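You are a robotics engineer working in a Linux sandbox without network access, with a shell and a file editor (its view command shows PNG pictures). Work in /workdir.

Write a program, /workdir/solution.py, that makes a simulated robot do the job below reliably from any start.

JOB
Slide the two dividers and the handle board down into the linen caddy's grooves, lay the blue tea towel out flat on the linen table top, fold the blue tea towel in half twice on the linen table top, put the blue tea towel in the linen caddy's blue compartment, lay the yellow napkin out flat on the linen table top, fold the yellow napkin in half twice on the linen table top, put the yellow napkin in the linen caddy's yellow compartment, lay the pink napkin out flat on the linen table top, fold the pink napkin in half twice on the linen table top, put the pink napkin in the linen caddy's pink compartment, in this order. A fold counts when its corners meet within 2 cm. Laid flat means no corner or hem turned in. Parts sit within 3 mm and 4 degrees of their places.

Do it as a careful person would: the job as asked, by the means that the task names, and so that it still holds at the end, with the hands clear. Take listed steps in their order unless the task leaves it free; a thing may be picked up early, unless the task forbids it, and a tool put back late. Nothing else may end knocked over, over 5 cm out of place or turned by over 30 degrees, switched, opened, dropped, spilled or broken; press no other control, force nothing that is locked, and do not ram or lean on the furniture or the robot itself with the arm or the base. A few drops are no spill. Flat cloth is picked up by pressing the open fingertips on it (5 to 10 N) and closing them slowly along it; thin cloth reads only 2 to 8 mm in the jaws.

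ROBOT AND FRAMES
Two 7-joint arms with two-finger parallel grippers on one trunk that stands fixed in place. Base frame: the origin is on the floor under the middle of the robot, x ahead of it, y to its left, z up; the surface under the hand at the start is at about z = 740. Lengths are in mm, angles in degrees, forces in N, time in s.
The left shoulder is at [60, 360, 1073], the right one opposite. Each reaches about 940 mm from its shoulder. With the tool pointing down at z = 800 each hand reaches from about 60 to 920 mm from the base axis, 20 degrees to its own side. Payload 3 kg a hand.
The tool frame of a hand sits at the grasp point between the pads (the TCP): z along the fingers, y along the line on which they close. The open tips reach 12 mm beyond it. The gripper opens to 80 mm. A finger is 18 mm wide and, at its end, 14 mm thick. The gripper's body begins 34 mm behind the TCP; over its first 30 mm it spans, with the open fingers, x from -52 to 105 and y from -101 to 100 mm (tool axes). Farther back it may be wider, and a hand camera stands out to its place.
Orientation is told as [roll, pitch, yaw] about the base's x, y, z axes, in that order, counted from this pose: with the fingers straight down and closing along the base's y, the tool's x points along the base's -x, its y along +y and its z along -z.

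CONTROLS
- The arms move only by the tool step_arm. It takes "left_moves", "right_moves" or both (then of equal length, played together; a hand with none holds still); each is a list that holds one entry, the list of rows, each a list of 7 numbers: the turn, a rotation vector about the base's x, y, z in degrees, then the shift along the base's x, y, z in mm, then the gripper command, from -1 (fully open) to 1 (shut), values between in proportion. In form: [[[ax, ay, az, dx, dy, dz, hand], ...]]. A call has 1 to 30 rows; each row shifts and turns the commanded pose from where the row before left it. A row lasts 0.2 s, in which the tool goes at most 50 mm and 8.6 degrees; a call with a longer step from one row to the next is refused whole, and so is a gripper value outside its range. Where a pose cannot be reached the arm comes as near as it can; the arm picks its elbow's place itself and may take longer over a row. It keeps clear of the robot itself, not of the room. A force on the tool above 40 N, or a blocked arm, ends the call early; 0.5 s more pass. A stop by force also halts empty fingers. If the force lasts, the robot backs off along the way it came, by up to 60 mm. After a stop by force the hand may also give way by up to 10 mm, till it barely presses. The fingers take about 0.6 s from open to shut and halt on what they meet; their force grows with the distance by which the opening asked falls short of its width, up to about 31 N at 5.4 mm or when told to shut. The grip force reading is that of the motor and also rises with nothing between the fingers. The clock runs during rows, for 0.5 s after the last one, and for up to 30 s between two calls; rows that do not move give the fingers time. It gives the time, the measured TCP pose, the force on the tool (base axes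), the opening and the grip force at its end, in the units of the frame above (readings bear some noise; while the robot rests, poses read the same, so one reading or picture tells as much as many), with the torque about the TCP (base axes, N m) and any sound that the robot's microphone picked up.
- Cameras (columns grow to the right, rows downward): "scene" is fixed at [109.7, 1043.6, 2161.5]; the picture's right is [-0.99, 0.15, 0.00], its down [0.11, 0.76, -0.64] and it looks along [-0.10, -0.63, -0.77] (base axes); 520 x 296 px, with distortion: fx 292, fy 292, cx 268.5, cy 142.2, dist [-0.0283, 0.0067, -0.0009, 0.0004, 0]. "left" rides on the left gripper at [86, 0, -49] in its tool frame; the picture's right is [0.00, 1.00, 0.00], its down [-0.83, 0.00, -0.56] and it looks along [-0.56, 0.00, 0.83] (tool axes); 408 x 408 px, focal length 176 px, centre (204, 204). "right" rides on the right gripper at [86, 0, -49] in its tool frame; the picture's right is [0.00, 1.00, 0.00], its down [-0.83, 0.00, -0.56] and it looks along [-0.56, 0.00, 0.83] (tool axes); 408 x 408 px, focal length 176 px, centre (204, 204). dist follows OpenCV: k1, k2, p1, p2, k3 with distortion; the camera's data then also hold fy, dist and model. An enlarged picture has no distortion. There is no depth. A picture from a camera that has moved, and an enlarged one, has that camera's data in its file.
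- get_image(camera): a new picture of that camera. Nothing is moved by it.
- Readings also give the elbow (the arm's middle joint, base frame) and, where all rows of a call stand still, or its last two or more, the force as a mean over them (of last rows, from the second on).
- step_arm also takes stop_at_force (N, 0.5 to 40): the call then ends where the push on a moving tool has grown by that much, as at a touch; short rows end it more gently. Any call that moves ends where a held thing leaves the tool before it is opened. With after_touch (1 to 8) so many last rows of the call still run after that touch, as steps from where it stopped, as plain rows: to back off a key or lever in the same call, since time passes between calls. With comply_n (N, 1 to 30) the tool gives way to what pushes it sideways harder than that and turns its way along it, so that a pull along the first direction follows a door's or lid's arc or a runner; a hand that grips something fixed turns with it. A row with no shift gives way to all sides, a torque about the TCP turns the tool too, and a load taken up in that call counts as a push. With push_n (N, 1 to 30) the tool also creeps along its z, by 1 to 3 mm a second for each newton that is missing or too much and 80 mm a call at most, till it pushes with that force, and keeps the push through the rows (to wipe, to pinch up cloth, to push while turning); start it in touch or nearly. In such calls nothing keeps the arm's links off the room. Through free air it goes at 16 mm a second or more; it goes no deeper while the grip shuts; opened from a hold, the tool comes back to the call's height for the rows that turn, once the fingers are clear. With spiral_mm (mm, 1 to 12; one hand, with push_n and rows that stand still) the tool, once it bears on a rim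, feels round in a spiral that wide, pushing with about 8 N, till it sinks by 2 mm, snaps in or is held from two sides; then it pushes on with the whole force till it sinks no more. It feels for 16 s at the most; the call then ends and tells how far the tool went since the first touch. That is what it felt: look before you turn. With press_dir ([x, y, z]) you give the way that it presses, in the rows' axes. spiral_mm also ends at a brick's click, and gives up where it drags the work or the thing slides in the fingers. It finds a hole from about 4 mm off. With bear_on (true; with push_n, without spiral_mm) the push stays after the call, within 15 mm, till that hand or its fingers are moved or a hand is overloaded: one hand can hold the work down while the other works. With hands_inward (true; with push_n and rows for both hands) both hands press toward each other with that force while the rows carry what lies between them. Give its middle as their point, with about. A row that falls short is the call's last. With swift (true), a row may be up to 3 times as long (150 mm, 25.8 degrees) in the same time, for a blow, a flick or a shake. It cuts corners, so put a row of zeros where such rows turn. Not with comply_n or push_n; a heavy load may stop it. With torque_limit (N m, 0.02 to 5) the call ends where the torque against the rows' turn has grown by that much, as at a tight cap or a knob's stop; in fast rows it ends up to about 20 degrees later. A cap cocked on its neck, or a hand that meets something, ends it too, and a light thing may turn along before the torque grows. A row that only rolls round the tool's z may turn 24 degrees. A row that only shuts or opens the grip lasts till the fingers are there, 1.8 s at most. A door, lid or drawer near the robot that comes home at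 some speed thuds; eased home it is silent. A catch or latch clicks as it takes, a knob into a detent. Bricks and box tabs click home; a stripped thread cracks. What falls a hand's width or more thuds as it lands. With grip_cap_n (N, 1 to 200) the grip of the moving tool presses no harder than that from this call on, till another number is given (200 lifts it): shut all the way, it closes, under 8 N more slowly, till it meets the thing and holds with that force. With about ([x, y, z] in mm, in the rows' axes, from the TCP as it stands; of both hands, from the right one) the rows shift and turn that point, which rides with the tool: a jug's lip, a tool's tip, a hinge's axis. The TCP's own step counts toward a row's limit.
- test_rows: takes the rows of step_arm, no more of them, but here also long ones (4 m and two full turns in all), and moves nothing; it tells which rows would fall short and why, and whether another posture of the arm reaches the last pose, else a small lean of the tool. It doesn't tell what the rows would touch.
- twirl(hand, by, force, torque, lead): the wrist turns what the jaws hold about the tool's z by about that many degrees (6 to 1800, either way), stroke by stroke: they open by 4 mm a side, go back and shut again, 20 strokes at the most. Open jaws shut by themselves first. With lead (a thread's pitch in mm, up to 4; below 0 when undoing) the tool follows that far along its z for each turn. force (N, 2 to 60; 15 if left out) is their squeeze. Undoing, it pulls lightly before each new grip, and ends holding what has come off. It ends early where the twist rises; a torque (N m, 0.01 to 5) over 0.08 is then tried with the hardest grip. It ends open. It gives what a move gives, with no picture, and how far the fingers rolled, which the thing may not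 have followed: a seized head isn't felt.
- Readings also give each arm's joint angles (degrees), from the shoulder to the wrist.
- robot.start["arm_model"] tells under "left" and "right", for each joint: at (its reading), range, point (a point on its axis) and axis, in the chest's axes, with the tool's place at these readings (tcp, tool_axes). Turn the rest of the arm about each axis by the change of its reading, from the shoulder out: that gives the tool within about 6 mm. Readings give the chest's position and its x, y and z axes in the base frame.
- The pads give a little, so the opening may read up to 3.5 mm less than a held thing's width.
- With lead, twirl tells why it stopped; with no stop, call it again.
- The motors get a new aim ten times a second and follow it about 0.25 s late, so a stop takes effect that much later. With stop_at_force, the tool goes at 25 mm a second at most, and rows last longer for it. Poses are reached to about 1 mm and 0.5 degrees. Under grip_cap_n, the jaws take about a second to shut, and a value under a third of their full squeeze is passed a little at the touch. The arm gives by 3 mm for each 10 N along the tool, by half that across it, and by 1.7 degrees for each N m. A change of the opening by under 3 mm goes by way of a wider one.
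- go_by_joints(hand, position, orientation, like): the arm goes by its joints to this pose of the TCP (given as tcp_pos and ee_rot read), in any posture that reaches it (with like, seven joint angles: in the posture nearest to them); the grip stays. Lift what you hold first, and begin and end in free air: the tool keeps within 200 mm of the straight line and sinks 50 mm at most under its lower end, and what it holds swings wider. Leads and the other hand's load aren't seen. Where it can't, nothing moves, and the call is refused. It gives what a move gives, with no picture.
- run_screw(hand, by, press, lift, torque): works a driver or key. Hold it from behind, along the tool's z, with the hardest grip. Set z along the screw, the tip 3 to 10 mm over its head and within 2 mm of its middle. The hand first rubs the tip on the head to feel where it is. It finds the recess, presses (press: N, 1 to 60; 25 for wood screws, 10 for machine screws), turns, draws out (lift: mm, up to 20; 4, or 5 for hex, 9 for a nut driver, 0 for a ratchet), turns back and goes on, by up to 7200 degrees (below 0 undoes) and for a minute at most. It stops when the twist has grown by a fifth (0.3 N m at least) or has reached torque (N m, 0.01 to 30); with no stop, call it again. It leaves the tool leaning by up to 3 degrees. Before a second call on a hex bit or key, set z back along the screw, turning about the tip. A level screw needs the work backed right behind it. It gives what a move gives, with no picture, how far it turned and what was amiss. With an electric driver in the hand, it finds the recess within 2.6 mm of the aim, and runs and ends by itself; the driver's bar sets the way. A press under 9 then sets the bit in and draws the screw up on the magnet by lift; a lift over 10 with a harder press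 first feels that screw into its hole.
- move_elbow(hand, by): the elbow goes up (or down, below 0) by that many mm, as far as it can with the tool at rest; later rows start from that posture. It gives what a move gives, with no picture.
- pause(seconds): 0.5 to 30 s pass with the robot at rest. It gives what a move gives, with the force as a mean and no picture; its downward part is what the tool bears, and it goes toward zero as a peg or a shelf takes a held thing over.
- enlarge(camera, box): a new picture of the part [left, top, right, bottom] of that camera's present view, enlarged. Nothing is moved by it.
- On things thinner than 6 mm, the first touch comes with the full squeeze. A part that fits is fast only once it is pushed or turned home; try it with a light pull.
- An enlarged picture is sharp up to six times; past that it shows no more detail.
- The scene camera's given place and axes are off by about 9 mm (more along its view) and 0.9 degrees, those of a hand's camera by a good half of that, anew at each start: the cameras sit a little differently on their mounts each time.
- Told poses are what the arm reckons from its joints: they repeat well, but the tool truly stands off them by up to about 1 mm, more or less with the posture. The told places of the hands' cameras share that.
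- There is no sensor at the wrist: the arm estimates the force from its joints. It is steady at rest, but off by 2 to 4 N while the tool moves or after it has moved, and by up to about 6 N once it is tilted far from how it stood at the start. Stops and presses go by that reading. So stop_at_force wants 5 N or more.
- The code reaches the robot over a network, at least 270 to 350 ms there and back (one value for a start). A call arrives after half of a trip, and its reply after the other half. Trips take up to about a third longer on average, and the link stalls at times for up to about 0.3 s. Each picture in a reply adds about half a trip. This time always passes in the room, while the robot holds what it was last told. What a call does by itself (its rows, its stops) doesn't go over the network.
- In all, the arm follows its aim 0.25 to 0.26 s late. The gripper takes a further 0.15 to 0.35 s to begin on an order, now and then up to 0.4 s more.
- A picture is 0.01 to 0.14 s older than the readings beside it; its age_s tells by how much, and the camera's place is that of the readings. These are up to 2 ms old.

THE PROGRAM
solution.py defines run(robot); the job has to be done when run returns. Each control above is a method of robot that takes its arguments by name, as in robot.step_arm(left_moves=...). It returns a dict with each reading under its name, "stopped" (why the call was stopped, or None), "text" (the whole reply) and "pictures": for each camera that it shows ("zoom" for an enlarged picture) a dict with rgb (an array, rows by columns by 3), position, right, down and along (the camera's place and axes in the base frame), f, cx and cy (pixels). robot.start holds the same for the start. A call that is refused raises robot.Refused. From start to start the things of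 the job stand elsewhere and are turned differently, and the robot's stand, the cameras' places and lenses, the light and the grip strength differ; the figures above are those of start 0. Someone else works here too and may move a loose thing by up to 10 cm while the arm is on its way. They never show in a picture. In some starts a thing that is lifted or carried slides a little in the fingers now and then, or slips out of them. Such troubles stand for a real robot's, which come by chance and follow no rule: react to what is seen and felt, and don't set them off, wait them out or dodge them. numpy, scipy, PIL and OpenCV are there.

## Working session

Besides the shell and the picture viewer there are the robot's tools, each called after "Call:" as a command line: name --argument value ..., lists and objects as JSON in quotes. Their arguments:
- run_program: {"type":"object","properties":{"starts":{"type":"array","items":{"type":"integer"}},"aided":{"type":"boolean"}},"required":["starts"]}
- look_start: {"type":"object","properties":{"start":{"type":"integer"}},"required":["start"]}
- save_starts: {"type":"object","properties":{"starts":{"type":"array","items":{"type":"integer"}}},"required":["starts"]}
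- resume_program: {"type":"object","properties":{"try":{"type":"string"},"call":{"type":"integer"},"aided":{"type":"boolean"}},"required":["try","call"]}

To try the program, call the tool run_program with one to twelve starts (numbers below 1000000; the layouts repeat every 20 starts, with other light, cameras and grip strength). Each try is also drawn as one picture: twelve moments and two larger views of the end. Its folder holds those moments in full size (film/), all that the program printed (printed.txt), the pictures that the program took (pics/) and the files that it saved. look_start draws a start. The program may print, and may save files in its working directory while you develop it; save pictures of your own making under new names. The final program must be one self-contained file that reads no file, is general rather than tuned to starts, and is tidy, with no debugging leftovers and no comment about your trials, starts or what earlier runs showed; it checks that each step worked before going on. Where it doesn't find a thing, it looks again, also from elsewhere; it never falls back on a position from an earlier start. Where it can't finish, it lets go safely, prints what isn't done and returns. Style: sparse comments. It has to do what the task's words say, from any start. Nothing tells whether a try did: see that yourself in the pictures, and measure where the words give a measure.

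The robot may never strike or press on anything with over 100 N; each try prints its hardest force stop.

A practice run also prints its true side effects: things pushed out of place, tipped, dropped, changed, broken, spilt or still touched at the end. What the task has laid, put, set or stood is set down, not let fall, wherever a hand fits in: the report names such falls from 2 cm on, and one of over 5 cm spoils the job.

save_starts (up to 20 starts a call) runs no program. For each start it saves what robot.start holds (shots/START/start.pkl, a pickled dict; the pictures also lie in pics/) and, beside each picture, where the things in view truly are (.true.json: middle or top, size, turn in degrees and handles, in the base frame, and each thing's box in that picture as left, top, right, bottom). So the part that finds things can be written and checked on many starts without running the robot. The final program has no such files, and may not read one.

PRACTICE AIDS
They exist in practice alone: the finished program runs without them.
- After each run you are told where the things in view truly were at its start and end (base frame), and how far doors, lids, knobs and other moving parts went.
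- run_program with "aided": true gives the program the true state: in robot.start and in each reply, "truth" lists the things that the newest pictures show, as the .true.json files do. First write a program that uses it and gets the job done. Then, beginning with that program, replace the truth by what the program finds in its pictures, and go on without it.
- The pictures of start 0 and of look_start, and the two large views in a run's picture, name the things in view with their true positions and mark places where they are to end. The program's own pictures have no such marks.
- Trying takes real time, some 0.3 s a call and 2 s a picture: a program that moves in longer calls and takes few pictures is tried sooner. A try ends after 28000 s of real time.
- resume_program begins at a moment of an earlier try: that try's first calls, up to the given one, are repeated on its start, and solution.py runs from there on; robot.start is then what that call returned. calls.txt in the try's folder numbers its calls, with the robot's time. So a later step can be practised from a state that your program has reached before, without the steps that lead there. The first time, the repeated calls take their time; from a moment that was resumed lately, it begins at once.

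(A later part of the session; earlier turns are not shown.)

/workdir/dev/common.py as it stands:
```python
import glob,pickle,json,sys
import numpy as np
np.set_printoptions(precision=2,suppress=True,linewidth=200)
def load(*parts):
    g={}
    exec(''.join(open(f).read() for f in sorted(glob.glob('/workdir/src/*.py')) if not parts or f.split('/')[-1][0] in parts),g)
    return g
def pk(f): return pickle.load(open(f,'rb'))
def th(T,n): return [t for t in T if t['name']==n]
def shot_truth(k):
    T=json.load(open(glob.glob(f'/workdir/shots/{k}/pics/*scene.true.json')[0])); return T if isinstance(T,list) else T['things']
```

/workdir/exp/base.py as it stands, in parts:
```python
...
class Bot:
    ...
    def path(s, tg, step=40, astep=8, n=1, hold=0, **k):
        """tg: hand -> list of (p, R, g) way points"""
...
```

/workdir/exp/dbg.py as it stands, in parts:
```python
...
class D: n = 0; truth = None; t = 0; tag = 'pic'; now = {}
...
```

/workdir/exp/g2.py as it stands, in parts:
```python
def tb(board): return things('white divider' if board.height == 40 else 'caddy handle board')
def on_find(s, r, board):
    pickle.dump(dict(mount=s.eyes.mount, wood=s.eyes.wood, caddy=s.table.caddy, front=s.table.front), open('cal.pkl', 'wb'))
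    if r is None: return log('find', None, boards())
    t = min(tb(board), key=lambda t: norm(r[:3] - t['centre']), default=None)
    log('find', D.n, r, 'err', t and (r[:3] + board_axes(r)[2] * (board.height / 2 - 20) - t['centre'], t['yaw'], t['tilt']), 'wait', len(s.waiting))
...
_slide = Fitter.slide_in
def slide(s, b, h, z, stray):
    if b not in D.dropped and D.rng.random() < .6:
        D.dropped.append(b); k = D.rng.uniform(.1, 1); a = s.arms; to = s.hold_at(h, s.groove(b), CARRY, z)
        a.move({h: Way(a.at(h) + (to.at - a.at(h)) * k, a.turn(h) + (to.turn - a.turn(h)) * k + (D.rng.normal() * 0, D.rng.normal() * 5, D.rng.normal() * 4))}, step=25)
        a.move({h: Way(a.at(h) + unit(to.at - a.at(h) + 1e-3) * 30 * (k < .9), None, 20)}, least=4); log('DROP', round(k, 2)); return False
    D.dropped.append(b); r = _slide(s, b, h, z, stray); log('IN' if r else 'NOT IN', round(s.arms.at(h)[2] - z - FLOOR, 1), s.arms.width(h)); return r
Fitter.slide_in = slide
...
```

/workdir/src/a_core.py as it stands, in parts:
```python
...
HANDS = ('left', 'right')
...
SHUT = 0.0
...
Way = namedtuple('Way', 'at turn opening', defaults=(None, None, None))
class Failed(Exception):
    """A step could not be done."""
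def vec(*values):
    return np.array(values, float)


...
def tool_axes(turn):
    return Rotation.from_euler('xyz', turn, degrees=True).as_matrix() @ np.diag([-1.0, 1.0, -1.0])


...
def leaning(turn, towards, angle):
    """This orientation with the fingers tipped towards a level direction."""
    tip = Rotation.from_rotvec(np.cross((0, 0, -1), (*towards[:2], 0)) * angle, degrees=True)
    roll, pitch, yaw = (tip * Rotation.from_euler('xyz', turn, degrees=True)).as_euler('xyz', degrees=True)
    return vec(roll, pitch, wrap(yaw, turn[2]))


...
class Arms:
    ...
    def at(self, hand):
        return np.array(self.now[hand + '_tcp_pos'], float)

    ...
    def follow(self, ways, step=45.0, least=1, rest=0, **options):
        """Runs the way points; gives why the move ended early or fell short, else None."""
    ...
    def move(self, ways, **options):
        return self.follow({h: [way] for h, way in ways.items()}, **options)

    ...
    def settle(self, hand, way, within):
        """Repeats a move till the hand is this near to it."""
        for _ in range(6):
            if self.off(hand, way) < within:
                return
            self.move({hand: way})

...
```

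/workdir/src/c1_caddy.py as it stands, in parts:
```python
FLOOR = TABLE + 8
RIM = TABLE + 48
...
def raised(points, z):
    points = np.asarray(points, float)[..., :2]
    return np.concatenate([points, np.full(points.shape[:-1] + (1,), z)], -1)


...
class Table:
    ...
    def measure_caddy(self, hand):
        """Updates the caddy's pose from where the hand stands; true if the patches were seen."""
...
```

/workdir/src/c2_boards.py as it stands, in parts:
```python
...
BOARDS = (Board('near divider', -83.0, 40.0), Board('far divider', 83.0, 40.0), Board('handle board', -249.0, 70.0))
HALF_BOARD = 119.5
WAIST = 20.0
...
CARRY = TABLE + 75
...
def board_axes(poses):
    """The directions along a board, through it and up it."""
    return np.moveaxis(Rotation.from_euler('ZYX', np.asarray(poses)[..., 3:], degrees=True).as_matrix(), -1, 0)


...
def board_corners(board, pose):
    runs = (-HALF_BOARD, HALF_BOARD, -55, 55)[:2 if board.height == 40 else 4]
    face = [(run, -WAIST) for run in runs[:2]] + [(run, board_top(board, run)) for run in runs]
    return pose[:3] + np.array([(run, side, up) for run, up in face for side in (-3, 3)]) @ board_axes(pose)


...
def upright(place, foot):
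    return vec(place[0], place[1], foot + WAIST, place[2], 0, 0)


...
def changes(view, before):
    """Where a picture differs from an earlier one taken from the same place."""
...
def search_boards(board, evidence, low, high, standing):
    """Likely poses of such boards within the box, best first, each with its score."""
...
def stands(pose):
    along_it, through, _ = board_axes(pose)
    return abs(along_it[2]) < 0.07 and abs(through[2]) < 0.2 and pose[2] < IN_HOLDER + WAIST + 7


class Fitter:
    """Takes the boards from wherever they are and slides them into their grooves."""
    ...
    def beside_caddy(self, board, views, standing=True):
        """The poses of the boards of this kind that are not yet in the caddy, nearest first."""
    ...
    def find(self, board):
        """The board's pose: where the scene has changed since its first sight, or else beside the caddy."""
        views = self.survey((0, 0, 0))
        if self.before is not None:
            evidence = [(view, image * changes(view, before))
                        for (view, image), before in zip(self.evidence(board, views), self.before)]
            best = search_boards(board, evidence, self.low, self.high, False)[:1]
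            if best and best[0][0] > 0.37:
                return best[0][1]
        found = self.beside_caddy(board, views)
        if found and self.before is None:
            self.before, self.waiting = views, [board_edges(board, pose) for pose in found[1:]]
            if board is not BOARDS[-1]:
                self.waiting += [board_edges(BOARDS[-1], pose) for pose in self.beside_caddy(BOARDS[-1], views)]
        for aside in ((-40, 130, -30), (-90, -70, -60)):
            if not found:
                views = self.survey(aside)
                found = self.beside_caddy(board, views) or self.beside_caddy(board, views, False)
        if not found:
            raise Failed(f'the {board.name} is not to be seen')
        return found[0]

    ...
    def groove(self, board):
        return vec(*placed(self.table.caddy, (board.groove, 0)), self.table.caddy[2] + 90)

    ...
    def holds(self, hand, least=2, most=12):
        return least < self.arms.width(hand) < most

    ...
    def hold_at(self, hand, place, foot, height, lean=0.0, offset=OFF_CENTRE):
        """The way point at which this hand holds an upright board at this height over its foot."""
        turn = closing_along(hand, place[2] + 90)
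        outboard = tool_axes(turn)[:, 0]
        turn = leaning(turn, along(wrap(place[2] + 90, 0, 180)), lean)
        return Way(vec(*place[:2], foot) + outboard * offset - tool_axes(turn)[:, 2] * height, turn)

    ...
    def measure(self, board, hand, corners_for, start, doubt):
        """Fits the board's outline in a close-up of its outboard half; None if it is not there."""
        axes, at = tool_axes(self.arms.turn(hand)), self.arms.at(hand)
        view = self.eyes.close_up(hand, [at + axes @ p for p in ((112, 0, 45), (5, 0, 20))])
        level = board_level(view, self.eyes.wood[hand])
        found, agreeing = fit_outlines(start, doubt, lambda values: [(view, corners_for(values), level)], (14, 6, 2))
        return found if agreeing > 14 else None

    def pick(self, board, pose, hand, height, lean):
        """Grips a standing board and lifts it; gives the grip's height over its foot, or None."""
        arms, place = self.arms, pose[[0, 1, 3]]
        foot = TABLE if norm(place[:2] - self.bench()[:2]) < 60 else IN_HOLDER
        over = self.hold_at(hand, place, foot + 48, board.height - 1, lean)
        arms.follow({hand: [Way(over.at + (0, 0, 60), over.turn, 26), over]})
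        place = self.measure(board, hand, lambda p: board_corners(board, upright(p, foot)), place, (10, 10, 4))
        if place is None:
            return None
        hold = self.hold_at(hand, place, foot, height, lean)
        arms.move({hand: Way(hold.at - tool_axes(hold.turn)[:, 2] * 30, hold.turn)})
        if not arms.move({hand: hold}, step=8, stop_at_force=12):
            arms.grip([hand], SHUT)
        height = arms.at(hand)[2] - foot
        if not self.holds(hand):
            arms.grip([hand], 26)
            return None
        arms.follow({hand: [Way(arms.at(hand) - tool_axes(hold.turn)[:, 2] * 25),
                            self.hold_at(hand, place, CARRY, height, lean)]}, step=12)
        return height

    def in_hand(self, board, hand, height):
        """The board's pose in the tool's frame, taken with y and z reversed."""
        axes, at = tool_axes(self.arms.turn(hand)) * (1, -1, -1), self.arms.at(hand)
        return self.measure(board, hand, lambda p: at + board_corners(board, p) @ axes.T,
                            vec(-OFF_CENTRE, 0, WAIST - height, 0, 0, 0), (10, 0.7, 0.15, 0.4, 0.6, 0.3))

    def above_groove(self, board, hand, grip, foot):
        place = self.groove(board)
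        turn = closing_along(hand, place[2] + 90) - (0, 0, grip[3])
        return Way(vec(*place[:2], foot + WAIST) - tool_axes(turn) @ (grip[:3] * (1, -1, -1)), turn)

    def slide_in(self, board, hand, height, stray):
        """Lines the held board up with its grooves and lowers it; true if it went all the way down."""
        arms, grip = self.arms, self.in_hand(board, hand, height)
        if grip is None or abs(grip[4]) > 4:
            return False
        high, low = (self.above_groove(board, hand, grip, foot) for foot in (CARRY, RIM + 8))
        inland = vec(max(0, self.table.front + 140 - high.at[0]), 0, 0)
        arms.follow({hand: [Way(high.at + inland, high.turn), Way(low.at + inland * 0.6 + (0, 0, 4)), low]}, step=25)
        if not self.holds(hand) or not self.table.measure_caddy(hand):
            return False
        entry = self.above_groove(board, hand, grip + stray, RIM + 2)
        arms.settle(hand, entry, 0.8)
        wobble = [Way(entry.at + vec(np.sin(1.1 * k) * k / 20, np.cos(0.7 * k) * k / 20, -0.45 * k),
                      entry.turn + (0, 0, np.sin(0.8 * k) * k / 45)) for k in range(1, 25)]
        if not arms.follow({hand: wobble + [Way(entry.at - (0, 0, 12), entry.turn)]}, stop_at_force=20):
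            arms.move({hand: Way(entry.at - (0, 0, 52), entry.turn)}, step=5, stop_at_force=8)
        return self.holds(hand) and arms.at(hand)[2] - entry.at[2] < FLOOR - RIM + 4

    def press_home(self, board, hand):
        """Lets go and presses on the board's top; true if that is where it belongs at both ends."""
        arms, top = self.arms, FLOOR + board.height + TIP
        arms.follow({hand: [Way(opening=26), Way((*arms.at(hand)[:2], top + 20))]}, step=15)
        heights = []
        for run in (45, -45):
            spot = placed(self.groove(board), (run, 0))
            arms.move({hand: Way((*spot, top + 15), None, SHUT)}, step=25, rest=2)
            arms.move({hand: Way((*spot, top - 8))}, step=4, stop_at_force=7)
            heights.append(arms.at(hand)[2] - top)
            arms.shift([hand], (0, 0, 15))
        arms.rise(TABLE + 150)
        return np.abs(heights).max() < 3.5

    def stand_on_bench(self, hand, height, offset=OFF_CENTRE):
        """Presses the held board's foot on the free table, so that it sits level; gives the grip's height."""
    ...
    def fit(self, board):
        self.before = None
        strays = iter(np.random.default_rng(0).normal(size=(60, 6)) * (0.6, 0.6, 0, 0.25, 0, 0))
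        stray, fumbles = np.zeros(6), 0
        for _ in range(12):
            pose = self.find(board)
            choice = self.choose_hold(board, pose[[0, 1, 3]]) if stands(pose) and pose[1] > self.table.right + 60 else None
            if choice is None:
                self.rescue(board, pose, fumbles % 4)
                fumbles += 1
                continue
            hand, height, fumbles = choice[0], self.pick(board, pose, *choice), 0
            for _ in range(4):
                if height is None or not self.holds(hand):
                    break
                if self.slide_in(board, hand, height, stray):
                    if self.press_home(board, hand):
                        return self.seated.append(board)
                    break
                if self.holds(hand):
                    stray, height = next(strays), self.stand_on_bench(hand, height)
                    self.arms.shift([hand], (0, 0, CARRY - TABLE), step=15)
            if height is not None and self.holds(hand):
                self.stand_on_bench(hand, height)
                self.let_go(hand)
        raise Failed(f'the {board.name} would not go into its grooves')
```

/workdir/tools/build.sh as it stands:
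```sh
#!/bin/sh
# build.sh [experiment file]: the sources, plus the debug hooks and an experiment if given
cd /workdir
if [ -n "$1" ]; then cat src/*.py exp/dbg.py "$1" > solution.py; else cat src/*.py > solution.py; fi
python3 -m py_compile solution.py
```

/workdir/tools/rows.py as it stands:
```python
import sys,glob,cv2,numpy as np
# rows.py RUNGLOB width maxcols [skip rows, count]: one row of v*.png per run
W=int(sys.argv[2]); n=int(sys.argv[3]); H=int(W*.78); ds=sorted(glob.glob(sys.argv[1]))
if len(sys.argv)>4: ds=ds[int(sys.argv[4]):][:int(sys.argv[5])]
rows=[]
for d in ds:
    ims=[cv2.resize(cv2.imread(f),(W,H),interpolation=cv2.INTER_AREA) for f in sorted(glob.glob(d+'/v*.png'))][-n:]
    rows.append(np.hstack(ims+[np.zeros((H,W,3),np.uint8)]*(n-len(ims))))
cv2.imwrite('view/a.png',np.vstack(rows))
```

View /workdir/view/a.png

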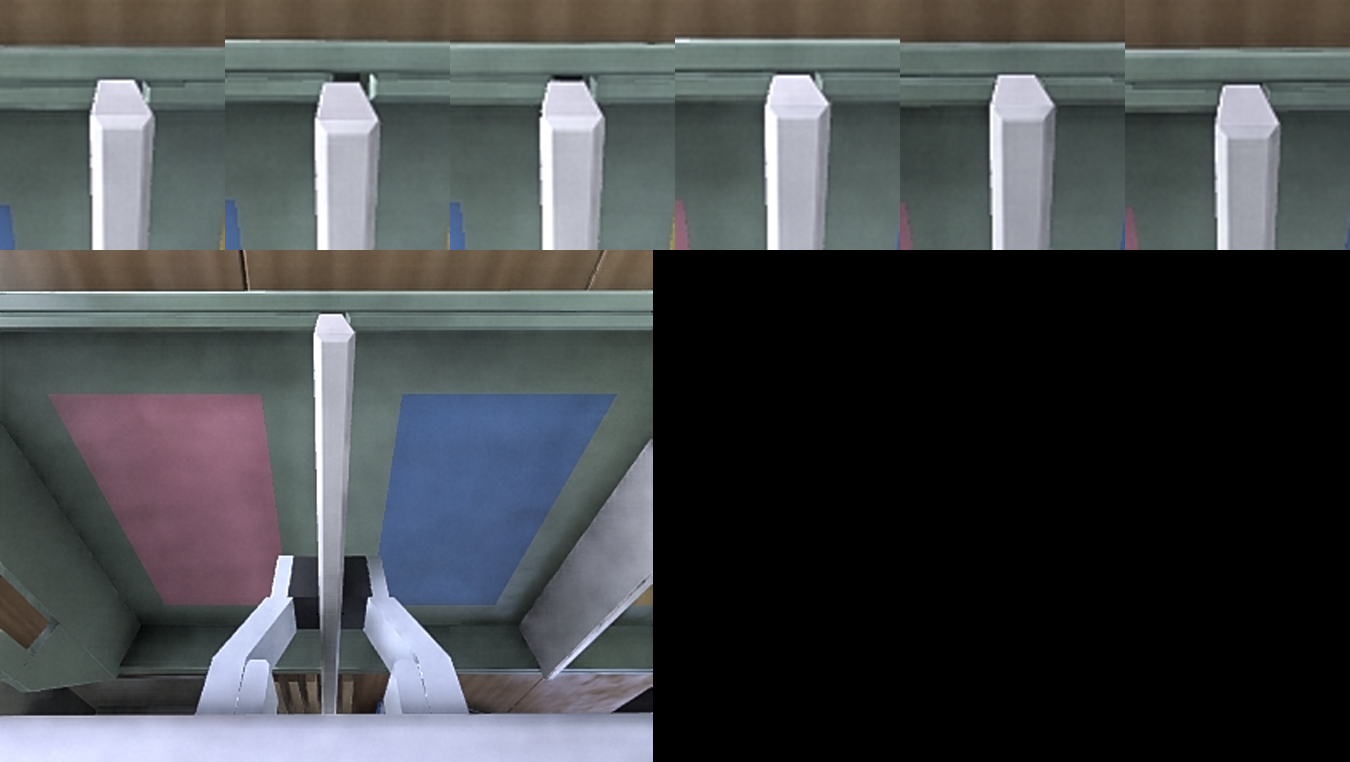

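```bash
cd /workdir; python3 - <<'E'
s=open('src/c2_boards.py').read()
def rep(a,b):
    global s
    assert a in s,a
    s=s.replace(a,b)
a=s.index('    def slide_in(self'); b=s.index('    def press_home(')
s=s[:a]+'''    def threading(self, board, entry):
        """Way points that feed the far end of the board into its groove, and then the end under the camera."""
        outboard, sideways, _ = tool_axes(entry.turn).T
        middle = raised(self.groove(board), RIM)

        def way(out, near, far):
            (near_aside, near_up), (far_aside, far_up) = near, far
            tilt, swing = np.degrees(vec(near_up - far_up, near_aside - far_aside) / (2 * HALF_BOARD))
            turn = leaning(entry.turn, outboard, tilt) - (0, 0, swing)
            shift = outboard * out + sideways * (near_aside + far_aside) / 2 + (0, 0, (near_up + far_up) / 2)
            return Way(middle + shift + tool_axes(turn) @ tool_axes(entry.turn).T @ (entry.at - middle), turn)

        parts = np.linspace(0, 1, 45)
        sweep = 3 * np.sin(6 * np.pi * parts) * np.minimum(1, 4 - 4 * parts)
        return ([way(1.5, (aside, 12 - 7 * part), (aside, 3 - 10 * part)) for part, aside in zip(parts, sweep)]
                + [way(max(-1.5, 1.5 - 20 * part), (aside, 5 - 16 * part), (0, -7 - 3 * part)) for part, aside in zip(parts, sweep)])

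    def slide_in(self, board, hand, height):
        """Lines the held board up with its grooves and lowers it; true if it went all the way down."""
        arms, grip = self.arms, self.in_hand(board, hand, height)
        if grip is None or abs(grip[4]) > 4:
            return False
        high, low = (self.above_groove(board, hand, grip, foot) for foot in (CARRY, RIM + 10))
        inland = vec(max(0, self.table.front + 140 - high.at[0]), 0, 0)
        arms.follow({hand: [Way(high.at + inland, high.turn), Way(low.at + inland * 0.6 + (0, 0, 4)), low]}, step=25)
        if not self.holds(hand) or not self.table.measure_caddy(hand):
            return False
        entry = self.above_groove(board, hand, grip, RIM)
        ways = self.threading(board, entry)
        arms.settle(hand, ways[0], 1.0)
        if not arms.follow({hand: ways + [Way(entry.at - (0, 0, 14), entry.turn)]}, stop_at_force=15):
            arms.move({hand: Way(entry.at - (0, 0, 50), entry.turn)}, step=5, stop_at_force=8)
        return self.holds(hand) and arms.at(hand)[2] - entry.at[2] < FLOOR - RIM + 7

'''+s[b:]
rep("""        strays = iter(np.random.default_rng(0).normal(size=(60, 6)) * (0.6, 0.6, 0, 0.25, 0, 0))
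        stray, fumbles = np.zeros(6), 0
""","""        fumbles = 0
""")
rep("self.slide_in(board, hand, height, stray)","self.slide_in(board, hand, height)")
rep("stray, height = next(strays), self.stand_on_bench(hand, height)","height = self.stand_on_bench(hand, height)")
a=s.index('        over = self.hold_at(hand, place, foot + 48'); b=s.index('        height = arms.at(hand)[2] - foot')
s=s[:a]+'''        opening = 28 if board.height == 40 else 52
        over = self.hold_at(hand, place, foot + 48, board.height - 1, lean)
        arms.follow({hand: [Way(over.at + (0, 0, 60), over.turn, opening), over]})

        def leaning_pose(p):
            pose = upright(p, foot) + (0, 0, 0, 0, 0, p[3])
            return pose + np.r_[(board_axes(pose)[2] - (0, 0, 1)) * WAIST, 0, 0, 0]

        found = self.measure(board, hand, lambda p: board_corners(board, leaning_pose(p)), np.r_[place, 0], (10, 10, 4, 3))
        if found is None:
            return None
        place, hold = found[:3], self.hold_at(hand, found[:3], foot, height, lean)
        slant = raised(board_axes(leaning_pose(found))[2] + tool_axes(hold.turn)[:, 2], 0) * height * (0.8 if opening < 30 else 0.3)
        arms.move({hand: Way(hold.at + slant - tool_axes(hold.turn)[:, 2] * 30, hold.turn)})
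        if not arms.move({hand: Way(hold.at + slant)}, step=8, stop_at_force=12):
            arms.follow({hand: [hold, Way(opening=SHUT)]})
'''+s[b:]
rep("""            arms.grip([hand], 26)
            return None""","""            arms.grip([hand], opening)
            return None""")
a=s.index('        if self.before is not None:\n            evidence'); b=s.index('        if found and self.before is None:')
s=s[:a]+'''        found = self.beside_caddy(board, views)
        if self.before is not None:
            evidence = [(view, image * changes(view, before))
                        for (view, image), before in zip(self.evidence(board, views), self.before)]
            best = search_boards(board, evidence, self.low, self.high, False)[:1]
            if best and best[0][0] > (0.7 if len(found) > (board is BOARDS[0]) else 0.37):
                return best[0][1]
'''+s[b:]
rep("abs(through[2]) < 0.2 and","abs(through[2]) < 0.25 and")
open('src/c2_boards.py','w').write(s)
s=open('exp/g2.py').read()
rep("def slide(s, b, h, z, stray):","def slide(s, b, h, z):\n    if D.t > 420: raise Failed('too long')")
rep("_slide(s, b, h, z, stray)","_slide(s, b, h, z)")
rep("D.rng.random() < .6","D.rng.random() < .1")
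rep("def on_find(s, r, board):","def on_find(s, r, board):\n    if D.t > 420: raise Failed('too long')")
open('exp/g2.py','w').write(s)
E
tools/build.sh exp/g2.py; python3 - <<'E'
import sys; sys.path.insert(0,'/workdir/dev')
from common import *
g=load('a','b','c'); globals().update(g)
class T: caddy=vec(600,-400,0); front=300; right=-275
F=Fitter(None,None,T); b=BOARDS[0]; grip=vec(-45,0,-10,0,0,0)
for h in HANDS:
    e=F.above_groove(b,h,grip,RIM); W=F.threading(b,e)
    for k in (0,4,44,49,89):
        w=W[k]; ax=tool_axes(w.turn); print(h,k,[np.round(w.at+ax@(x,0,30)-(517,-400,RIM),1) for x in (74.5,-164.5)])
E
```

```text
left 0 [array([  0. , 120.9,  12. ]), array([   0. , -117.9,    3. ])]
left 4 [array([  3. , 120.9,  11.4]), array([   3. , -117.9,    2.1])]
left 44 [array([  0. , 120.8,   5. ]), array([   0. , -117.8,   -7. ])]
left 49 [array([  3. , 119.1,   3.5]), array([   0. , -119.7,   -7.3])]
left 89 [array([  0., 118., -11.]), array([   0., -121.,  -10.])]
right 0 [array([   0. , -120.9,   12. ]), array([  0. , 117.9,   3. ])]
right 4 [array([  -3. , -120.9,   11.4]), array([ -3. , 117.9,   2.1])]
right 44 [array([   0. , -120.8,    5. ]), array([  0. , 117.8,  -7. ])]
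right 49 [array([  -3. , -119.1,    3.5]), array([ -0. , 119.7,  -7.3])]
right 89 [array([   0., -118.,  -11.]), array([  0., 121., -10.])]
```

Call:
run_program --starts '[109,110,104,125,137]' --aided true

```text
start 109: the program ran to its end; ended at 246 s after 120 calls; force stops 0; side effects: none; picture: runs/020_start109/film.png
truly, at the start (base frame, mm): caddy handle board middle [671.0, 31.0, 780.0], turned -88.0 degrees; white divider middle [595.0, 29.0, 765.0], turned -88.0 degrees; white divider middle [633.0, 30.0, 765.0], turned -88.0 degrees; blue tea towel middle [450.0, 156.0, 756.0], its own corners [[415.0, 211.0, 741.0], [332.0, 119.0, 741.0], [528.0, 114.0, 741.0], [472.0, 283.0, 741.0]], 41% lying open; linen table top top [574.0, 139.0, 740.0], turned -90.0 degrees; linen caddy's blue compartment top [526.0, -245.0, 748.0], turned -90.0 degrees; yellow napkin middle [358.0, 530.0, 757.0], its own corners [[260.0, 586.0, 741.0], [297.0, 460.0, 741.0], [402.0, 467.0, 741.0], [465.0, 592.0, 746.0]], 32% lying open; linen caddy's yellow compartment top [360.0, -245.0, 748.0], turned -90.0 degrees; pink napkin middle [623.0, 498.0, 756.0], its own corners [[675.0, 605.0, 753.0], [643.0, 554.0, 741.0], [635.0, 372.0, 741.0], [568.0, 532.0, 741.0]], 29% lying open; linen caddy's pink compartment top [692.0, -245.0, 748.0], turned -90.0 degrees; slotted holder middle [633.0, 30.0, 748.0], turned -88.0 degrees; caddy leaflet middle [818.0, 200.0, 873.0], turned -90.0 degrees; linen caddy middle [526.0, -245.0, 779.0], turned -90.0 degrees
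truly, at the end (base frame, mm): caddy handle board middle [277.0, -245.0, 783.0], turned -90.0 degrees; white divider middle [443.0, -245.0, 768.0], turned -90.0 degrees; white divider middle [609.0, -245.0, 768.0], turned -90.0 degrees; blue tea towel middle [450.0, 156.0, 756.0], its own corners [[415.0, 211.0, 741.0], [332.0, 119.0, 741.0], [528.0, 114.0, 741.0], [472.0, 283.0, 741.0]], 41% lying open; linen table top top [574.0, 139.0, 740.0], turned -90.0 degrees; linen caddy's blue compartment top [526.0, -245.0, 748.0], turned -90.0 degrees; yellow napkin middle [358.0, 530.0, 757.0], its own corners [[260.0, 586.0, 741.0], [297.0, 460.0, 741.0], [402.0, 467.0, 741.0], [465.0, 592.0, 746.0]], 32% lying open; linen caddy's yellow compartment top [360.0, -245.0, 748.0], turned -90.0 degrees; pink napkin middle [623.0, 498.0, 756.0], its own corners [[675.0, 605.0, 753.0], [643.0, 554.0, 741.0], [635.0, 372.0, 741.0], [568.0, 532.0, 741.0]], 29% lying open; linen caddy's pink compartment top [692.0, -245.0, 748.0], turned -90.0 degrees; linen caddy middle [526.0, -245.0, 779.0], turned -90.0 degrees; slotted holder middle [625.0, 32.0, 748.0], turned -92.0 degrees

start 110: the program ran to its end; ended at 243 s after 123 calls; force stops 0; side effects: none; picture: runs/020_start110/film.png
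truly, at the start (base frame, mm): caddy handle board middle [865.0, -122.0, 780.0], turned -88.0 degrees; white divider middle [789.0, -124.0, 765.0], turned -88.0 degrees; white divider middle [827.0, -123.0, 765.0], turned -88.0 degrees; blue tea towel middle [650.0, 6.0, 756.0], its own corners [[615.0, 61.0, 741.0], [532.0, -31.0, 741.0], [728.0, -36.0, 741.0], [672.0, 133.0, 741.0]], 41% lying open; linen table top top [774.0, -11.0, 740.0], turned -90.0 degrees; linen caddy's blue compartment top [726.0, -395.0, 748.0], turned -90.0 degrees; yellow napkin middle [543.0, 402.0, 755.0], its own corners [[449.0, 477.0, 742.0], [441.0, 372.0, 741.0], [556.0, 316.0, 741.0], [667.0, 415.0, 746.0]], 36% lying open; linen caddy's yellow compartment top [560.0, -395.0, 748.0], turned -90.0 degrees; pink napkin middle [783.0, 343.0, 756.0], its own corners [[772.0, 457.0, 742.0], [792.0, 372.0, 741.0], [817.0, 223.0, 741.0], [707.0, 372.0, 741.0]], 36% lying open; linen caddy's pink compartment top [892.0, -395.0, 748.0], turned -90.0 degrees
truly, at the end (base frame, mm): caddy handle board middle [477.0, -396.0, 783.0], turned -90.0 degrees; white divider middle [643.0, -396.0, 768.0], turned -90.0 degrees; white divider middle [809.0, -396.0, 768.0], turned -90.0 degrees; blue tea towel middle [650.0, 6.0, 756.0], its own corners [[615.0, 61.0, 741.0], [532.0, -31.0, 741.0], [728.0, -36.0, 741.0], [672.0, 133.0, 741.0]], 41% lying open; linen table top top [774.0, -11.0, 740.0], turned -90.0 degrees; linen caddy's blue compartment top [726.0, -396.0, 748.0], turned -90.0 degrees; yellow napkin middle [543.0, 402.0, 755.0], its own corners [[449.0, 477.0, 742.0], [441.0, 372.0, 741.0], [556.0, 316.0, 741.0], [667.0, 415.0, 746.0]], 36% lying open; linen caddy's yellow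 compartment top [560.0, -396.0, 748.0], turned -90.0 degrees; pink napkin middle [783.0, 343.0, 756.0], its own corners [[772.0, 457.0, 742.0], [792.0, 372.0, 741.0], [817.0, 223.0, 741.0], [707.0, 372.0, 741.0]], 36% lying open; linen caddy's pink compartment top [892.0, -395.0, 748.0], turned -90.0 degrees; linen caddy middle [726.0, -396.0, 779.0], turned -90.0 degrees; slotted holder middle [827.0, -123.0, 748.0], turned -89.0 degrees

start 104: the program ran to its end; ended at 440 s after 217 calls; force stops 0; side effects: none; picture: runs/020_start104/film.png
truly, at the start (base frame, mm): caddy handle board middle [771.0, -183.0, 780.0], turned -86.0 degrees; white divider middle [695.0, -189.0, 765.0], turned -86.0 degrees; white divider middle [733.0, -186.0, 765.0], turned -86.0 degrees; blue tea towel middle [549.0, -93.0, 756.0], its own corners [[515.0, -39.0, 741.0], [432.0, -131.0, 741.0], [628.0, -136.0, 741.0], [572.0, 33.0, 741.0]], 41% lying open; linen table top top [674.0, -111.0, 740.0], turned -90.0 degrees; linen caddy's blue compartment top [626.0, -495.0, 748.0], turned -90.0 degrees; yellow napkin middle [477.0, 221.0, 757.0], its own corners [[418.0, 307.0, 741.0], [379.0, 180.0, 741.0], [504.0, 147.0, 741.0], [598.0, 246.0, 741.0]], 31% lying open; linen caddy's yellow compartment top [460.0, -495.0, 748.0], turned -90.0 degrees; pink napkin middle [741.0, 259.0, 757.0], its own corners [[762.0, 384.0, 769.0], [744.0, 314.0, 741.0], [786.0, 149.0, 741.0], [654.0, 245.0, 741.0]], 32% lying open; linen caddy's pink compartment top [792.0, -495.0, 748.0], turned -90.0 degrees; slotted holder middle [733.0, -186.0, 748.0], turned -86.0 degrees; linen caddy middle [626.0, -495.0, 779.0], turned -90.0 degrees
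truly, at the end (base frame, mm): caddy handle board middle [504.0, -265.0, 775.0], turned -167.0 degrees; white divider middle [543.0, -491.0, 768.0], turned -90.0 degrees; white divider middle [708.0, -492.0, 768.0], turned -90.0 degrees; blue tea towel middle [549.0, -93.0, 756.0], its own corners [[515.0, -39.0, 741.0], [432.0, -131.0, 741.0], [628.0, -136.0, 741.0], [572.0, 33.0, 741.0]], 41% lying open; linen table top top [674.0, -111.0, 740.0], turned -90.0 degrees; linen caddy's blue compartment top [625.0, -491.0, 748.0], turned -90.0 degrees; yellow napkin middle [477.0, 221.0, 757.0], its own corners [[418.0, 307.0, 741.0], [379.0, 180.0, 741.0], [504.0, 147.0, 741.0], [598.0, 246.0, 741.0]], 31% lying open; linen caddy's yellow compartment top [459.0, -490.0, 748.0], turned -90.0 degrees; pink napkin middle [741.0, 259.0, 757.0], its own corners [[762.0, 384.0, 769.0], [744.0, 314.0, 741.0], [786.0, 149.0, 741.0], [654.0, 245.0, 741.0]], 32% lying open; linen caddy's pink compartment top [791.0, -492.0, 748.0], turned -90.0 degrees; linen caddy middle [625.0, -491.0, 779.0], turned -90.0 degrees; slotted holder middle [733.0, -186.0, 748.0], turned -86.0 degrees

start 125: the program ran to its end; ended at 241 s after 115 calls; force stops 0; side effects: none; picture: runs/020_start125/film.png
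truly, at the start (base frame, mm): caddy handle board middle [824.0, -4.0, 780.0], turned -82.0 degrees; white divider middle [749.0, -14.0, 765.0], turned -82.0 degrees; white divider middle [786.0, -9.0, 765.0], turned -82.0 degrees; blue tea towel middle [600.0, 106.0, 756.0], its own corners [[565.0, 161.0, 741.0], [482.0, 69.0, 741.0], [678.0, 64.0, 741.0], [622.0, 233.0, 741.0]], 41% lying open; linen table top top [724.0, 89.0, 740.0], turned -90.0 degrees; linen caddy's blue compartment top [676.0, -295.0, 748.0], turned -90.0 degrees; yellow napkin middle [511.0, 472.0, 757.0], its own corners [[441.0, 556.0, 744.0], [425.0, 431.0, 741.0], [554.0, 401.0, 741.0], [628.0, 495.0, 741.0]], 29% lying open; linen caddy's yellow compartment top [510.0, -295.0, 748.0], turned -90.0 degrees; pink napkin middle [765.0, 453.0, 756.0], its own corners [[762.0, 580.0, 741.0], [782.0, 491.0, 741.0], [805.0, 321.0, 741.0], [706.0, 458.0, 744.0]], 39% lying open; linen caddy's pink compartment top [842.0, -295.0, 748.0], turned -90.0 degrees; linen caddy middle [676.0, -295.0, 779.0], turned -90.0 degrees; slotted holder middle [786.0, -9.0, 748.0], turned -82.0 degrees
truly, at the end (base frame, mm): caddy handle board middle [427.0, -294.0, 783.0], turned -90.0 degrees; white divider middle [593.0, -296.0, 768.0], turned -90.0 degrees; white divider middle [759.0, -295.0, 768.0], turned -90.0 degrees; blue tea towel middle [600.0, 106.0, 756.0], its own corners [[565.0, 161.0, 741.0], [482.0, 69.0, 741.0], [678.0, 64.0, 741.0], [622.0, 233.0, 741.0]], 41% lying open; linen table top top [724.0, 89.0, 740.0], turned -90.0 degrees; linen caddy's blue compartment top [676.0, -295.0, 748.0], turned -90.0 degrees; yellow napkin middle [511.0, 472.0, 757.0], its own corners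 [[441.0, 556.0, 744.0], [425.0, 431.0, 741.0], [554.0, 401.0, 741.0], [628.0, 495.0, 741.0]], 29% lying open; linen caddy's yellow compartment top [510.0, -295.0, 748.0], turned -90.0 degrees; pink napkin middle [765.0, 453.0, 756.0], its own corners [[762.0, 580.0, 741.0], [782.0, 491.0, 741.0], [805.0, 321.0, 741.0], [706.0, 458.0, 744.0]], 39% lying open; linen caddy's pink compartment top [842.0, -295.0, 748.0], turned -90.0 degrees; linen caddy middle [676.0, -295.0, 779.0], turned -90.0 degrees; slotted holder middle [786.0, -9.0, 748.0], turned -82.0 degrees

start 137: the program ran to its end; ended at 462 s after 207 calls; force stops 0; side effects: none; picture: runs/020_start137/film.png
truly, at the start (base frame, mm): caddy handle board middle [832.0, -145.0, 780.0], turned -93.0 degrees; white divider middle [756.0, -142.0, 765.0], turned -93.0 degrees; white divider middle [794.0, -143.0, 765.0], turned -93.0 degrees; blue tea towel middle [600.0, -43.0, 756.0], its own corners [[565.0, 11.0, 741.0], [482.0, -81.0, 741.0], [678.0, -85.0, 741.0], [622.0, 83.0, 741.0]], 41% lying open; linen table top top [724.0, -61.0, 740.0], turned -90.0 degrees; linen caddy's blue compartment top [676.0, -445.0, 748.0], turned -90.0 degrees; yellow napkin middle [503.0, 297.0, 757.0], its own corners [[445.0, 373.0, 741.0], [413.0, 239.0, 741.0], [532.0, 232.0, 745.0], [605.0, 358.0, 747.0]], 33% lying open; linen caddy's yellow compartment top [510.0, -445.0, 748.0], turned -90.0 degrees; pink napkin middle [747.0, 258.0, 754.0], its own corners [[740.0, 367.0, 741.0], [762.0, 304.0, 741.0], [720.0, 109.0, 766.0], [693.0, 298.0, 741.0]], 40% lying open; linen caddy's pink compartment top [842.0, -445.0, 748.0], turned -90.0 degrees
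truly, at the end (base frame, mm): caddy handle board middle [424.0, -451.0, 783.0], turned 91.0 degrees; white divider middle [590.0, -450.0, 768.0], turned -89.0 degrees; white divider middle [756.0, -447.0, 768.0], turned -89.0 degrees; blue tea towel middle [600.0, -43.0, 755.0], its own corners [[565.0, 11.0, 741.0], [481.0, -81.0, 741.0], [685.0, -86.0, 741.0], [622.0, 83.0, 741.0]], 41% lying open; linen table top top [724.0, -61.0, 740.0], turned -90.0 degrees; linen caddy's blue compartment top [674.0, -448.0, 748.0], turned -89.0 degrees; yellow napkin middle [503.0, 297.0, 757.0], its own corners [[445.0, 373.0, 741.0], [413.0, 239.0, 741.0], [532.0, 232.0, 745.0], [605.0, 358.0, 747.0]], 33% lying open; linen caddy's yellow compartment top [508.0, -451.0, 748.0], turned -89.0 degrees; pink napkin middle [747.0, 258.0, 754.0], its own corners [[740.0, 367.0, 741.0], [762.0, 304.0, 741.0], [720.0, 109.0, 766.0], [693.0, 298.0, 741.0]], 40% lying open; linen caddy's pink compartment top [840.0, -446.0, 748.0], turned -89.0 degrees; linen caddy middle [674.0, -448.0, 779.0], turned -89.0 degrees; slotted holder middle [782.0, -144.0, 748.0], turned -92.0 degrees
```

```bash
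cd /workdir; for d in runs/020*; do echo $d; grep -e ' IN ' -e home -e FAIL -e STOP -e REACH -e END -e DROP $d/log.txt | cut -c7-100 | tr '\n' ';'; echo; done
```

```text
runs/020_start104
  46] DROP 0.14; 106] IN 4.5 5.3; 120] home True; 149] DROP 0.47; 243] NOT IN 23.1 5.5; 290] IN 0.0 5.5; 304] home True; 331] DROP 0.23; 424] NOT IN 22.1 5.8; 435] FAILED too long; 439] END [[-122, 230, 775, -167.0, 0], [-83, 4, 768, -90.0, 0], [82, 3, 768, -90.0, 0]];
runs/020_start109
  84] IN -0.9 5.5;  98] home True; 156] IN 0.1 5.3; 169] home True; 228] IN -0.4 5.8; 241] home True; 245] END [[-249, 0, 783, -90.0, 0], [-83, 0, 768, -90.0, 0], [83, 0, 768, -90.0, 0]];
runs/020_start110
  81] IN -0.1 5.3;  95] home True; 154] IN -0.1 5.3; 168] home True; 226] IN 0.1 5.7; 240] home True; 242] END [[-249, -1, 783, -90.0, 0], [-83, -1, 768, -90.0, 0], [83, -1, 768, -90.0, 0]];
runs/020_start125
  75] IN 0.0 5.2;  89] home True; 146] IN -0.4 5.5; 160] home True; 223] IN 0.4 5.7; 236] home True; 240] END [[-249, 1, 783, -90.0, 0], [-83, -1, 768, -90.0, 0], [83, 0, 768, -90.0, 0]];
runs/020_start137
  82] IN 0.2 5.2;  96] home True; 153] IN 0.0 5.2; 167] home True; 195] DROP 0.36; 313] NOT IN 23.2 5.5; 359] NOT IN 23.5 5.5; 400] NOT IN 23.0 5.5; 446] IN -0.3 5.5; 459] home True; 461] END [[-252, -6, 783, 91.0, 0], [-86, -5, 768, -89.0, 0], [80, -2, 768, -89.0, 0]];
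```

```bash
cd /workdir; python3 - <<'E'
s=open('src/c2_boards.py').read()
def rep(a,b):
    global s
    assert a in s,a
    s=s.replace(a,b)
rep("[way(1.5, (aside, 12","[way(1, (aside, 12")
rep("way(max(-1.5, 1.5 - 20 * part),","way(max(-3.5, 1 - 30 * part),")
rep("""        if not arms.follow({hand: ways + [Way(entry.at - (0, 0, 14), entry.turn)]}, stop_at_force=15):
            arms.move({hand: Way(entry.at - (0, 0, 50), entry.turn)}, step=5, stop_at_force=8)""","""        aim = entry.at - 1.5 * tool_axes(entry.turn)[:, 0]
        if not arms.follow({hand: ways + [Way(aim - (0, 0, 14), entry.turn)]}, stop_at_force=18):
            arms.move({hand: Way(aim - (0, 0, 50), entry.turn)}, step=5, stop_at_force=8)""")
open('src/c2_boards.py','w').write(s)
E
python3 tools/rows.py 'runs/014*' 200 7 0 6
```

```text
(no output)
```

View /workdir/view/a.png

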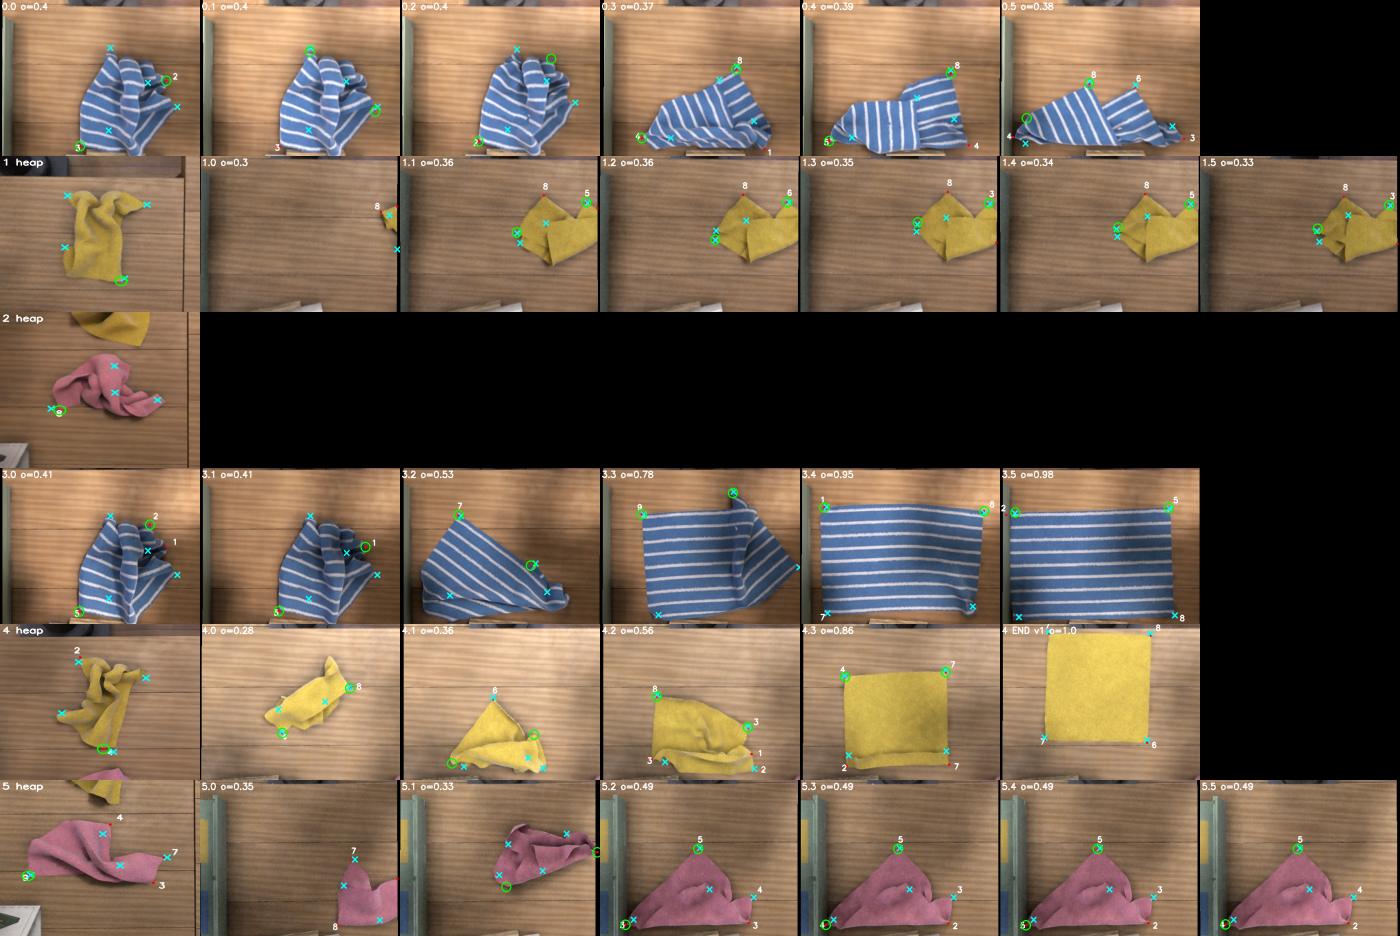

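```bash
cd /workdir; grep -H -e layout -e FLAT -e FOLD -e END -e hang runs/016*/log.txt | grep -B0 -e FLAT -e FOLD -e END -e hang | cut -c6-230; for d in $(grep -l FOLD1 runs/016*/log.txt); do head -1 $d; done
```

```text
016_start42/log.txt:[ 631  329] FLAT 1.0 [251, 250, 253, 247] [741. 751. 741. 741.] seen [260. 255. 258. 256.] err [-1.4 -6.5]
016_start42/log.txt:[ 662  349] hang [[403,90,785],[403,92,784],[370,-154,781],[409,-154,786]] o=0.09 top=908
016_start42/log.txt:[ 683  361] FOLD1 [2, 252, 4, 252, 252, 252] [[389,96,742],[387,96,742],[383,-156,745],[385,-156,741]] o=0.51 top=753
016_start42/log.txt:[ 717  378] hang [[383,-80,790],[384,-81,793],[411,-78,776],[391,-73,758]] o=0.11 top=917 [3.0]
016_start42/log.txt:[ 740  389] FOLD2 [4, 15, 29, 31, 15, 35] [[398,-85,747],[401,-88,747],[390,-96,741],[368,-77,744]] o=0.28 top=759
016_start42/log.txt:[ 781  407] hang [20, 49, 41, 29, 45, 48] 3.0
016_start42/log.txt:[ 807  418] END [15, 33, 18, 31, 23, 45] [[-53, 45, 759], [-53, 31, 753], [-65, 62, 749], [-56, 76, 756]] 0.3

016_start45/log.txt:[ 479  228] FLAT 1.0 [251, 254, 254, 253] [741. 746. 746. 740.] seen [255. 253. 251. 254.] err [-2.7  0.9]
016_start45/log.txt:[ 518  248] hang [[457,126,785],[452,-122,783],[426,-129,779],[455,121,784]] o=0.08 top=908
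016_start45/log.txt:[ 547  259] FOLD1 [253, 4, 254, 4, 257, 250] [[441,129,741],[435,-124,741],[434,-128,741],[438,126,741]] o=0.53 top=747

016_start48/log.txt:[ 766  366] FLAT 0.96 [237, 249, 250, 248] [743. 753. 758. 749.] seen [256. 258. 255. 258.] err [-0.9 -3. ]
016_start48/log.txt:[ 806  388] hang [[414,132,805],[423,-107,789],[387,-126,782],[348,116,794]] o=0.16 top=912
016_start48/log.txt:[ 831  400] FOLD1 [252, 13, 249, 13, 257, 244] [[394,129,741],[384,-123,741],[390,-128,751],[385,121,747]] o=0.52 top=756
[   0    0] layout 2 pink napkin var 0
[   0    0] layout 5 pink napkin var 1
[   0    0] layout 8 pink napkin var 0
```

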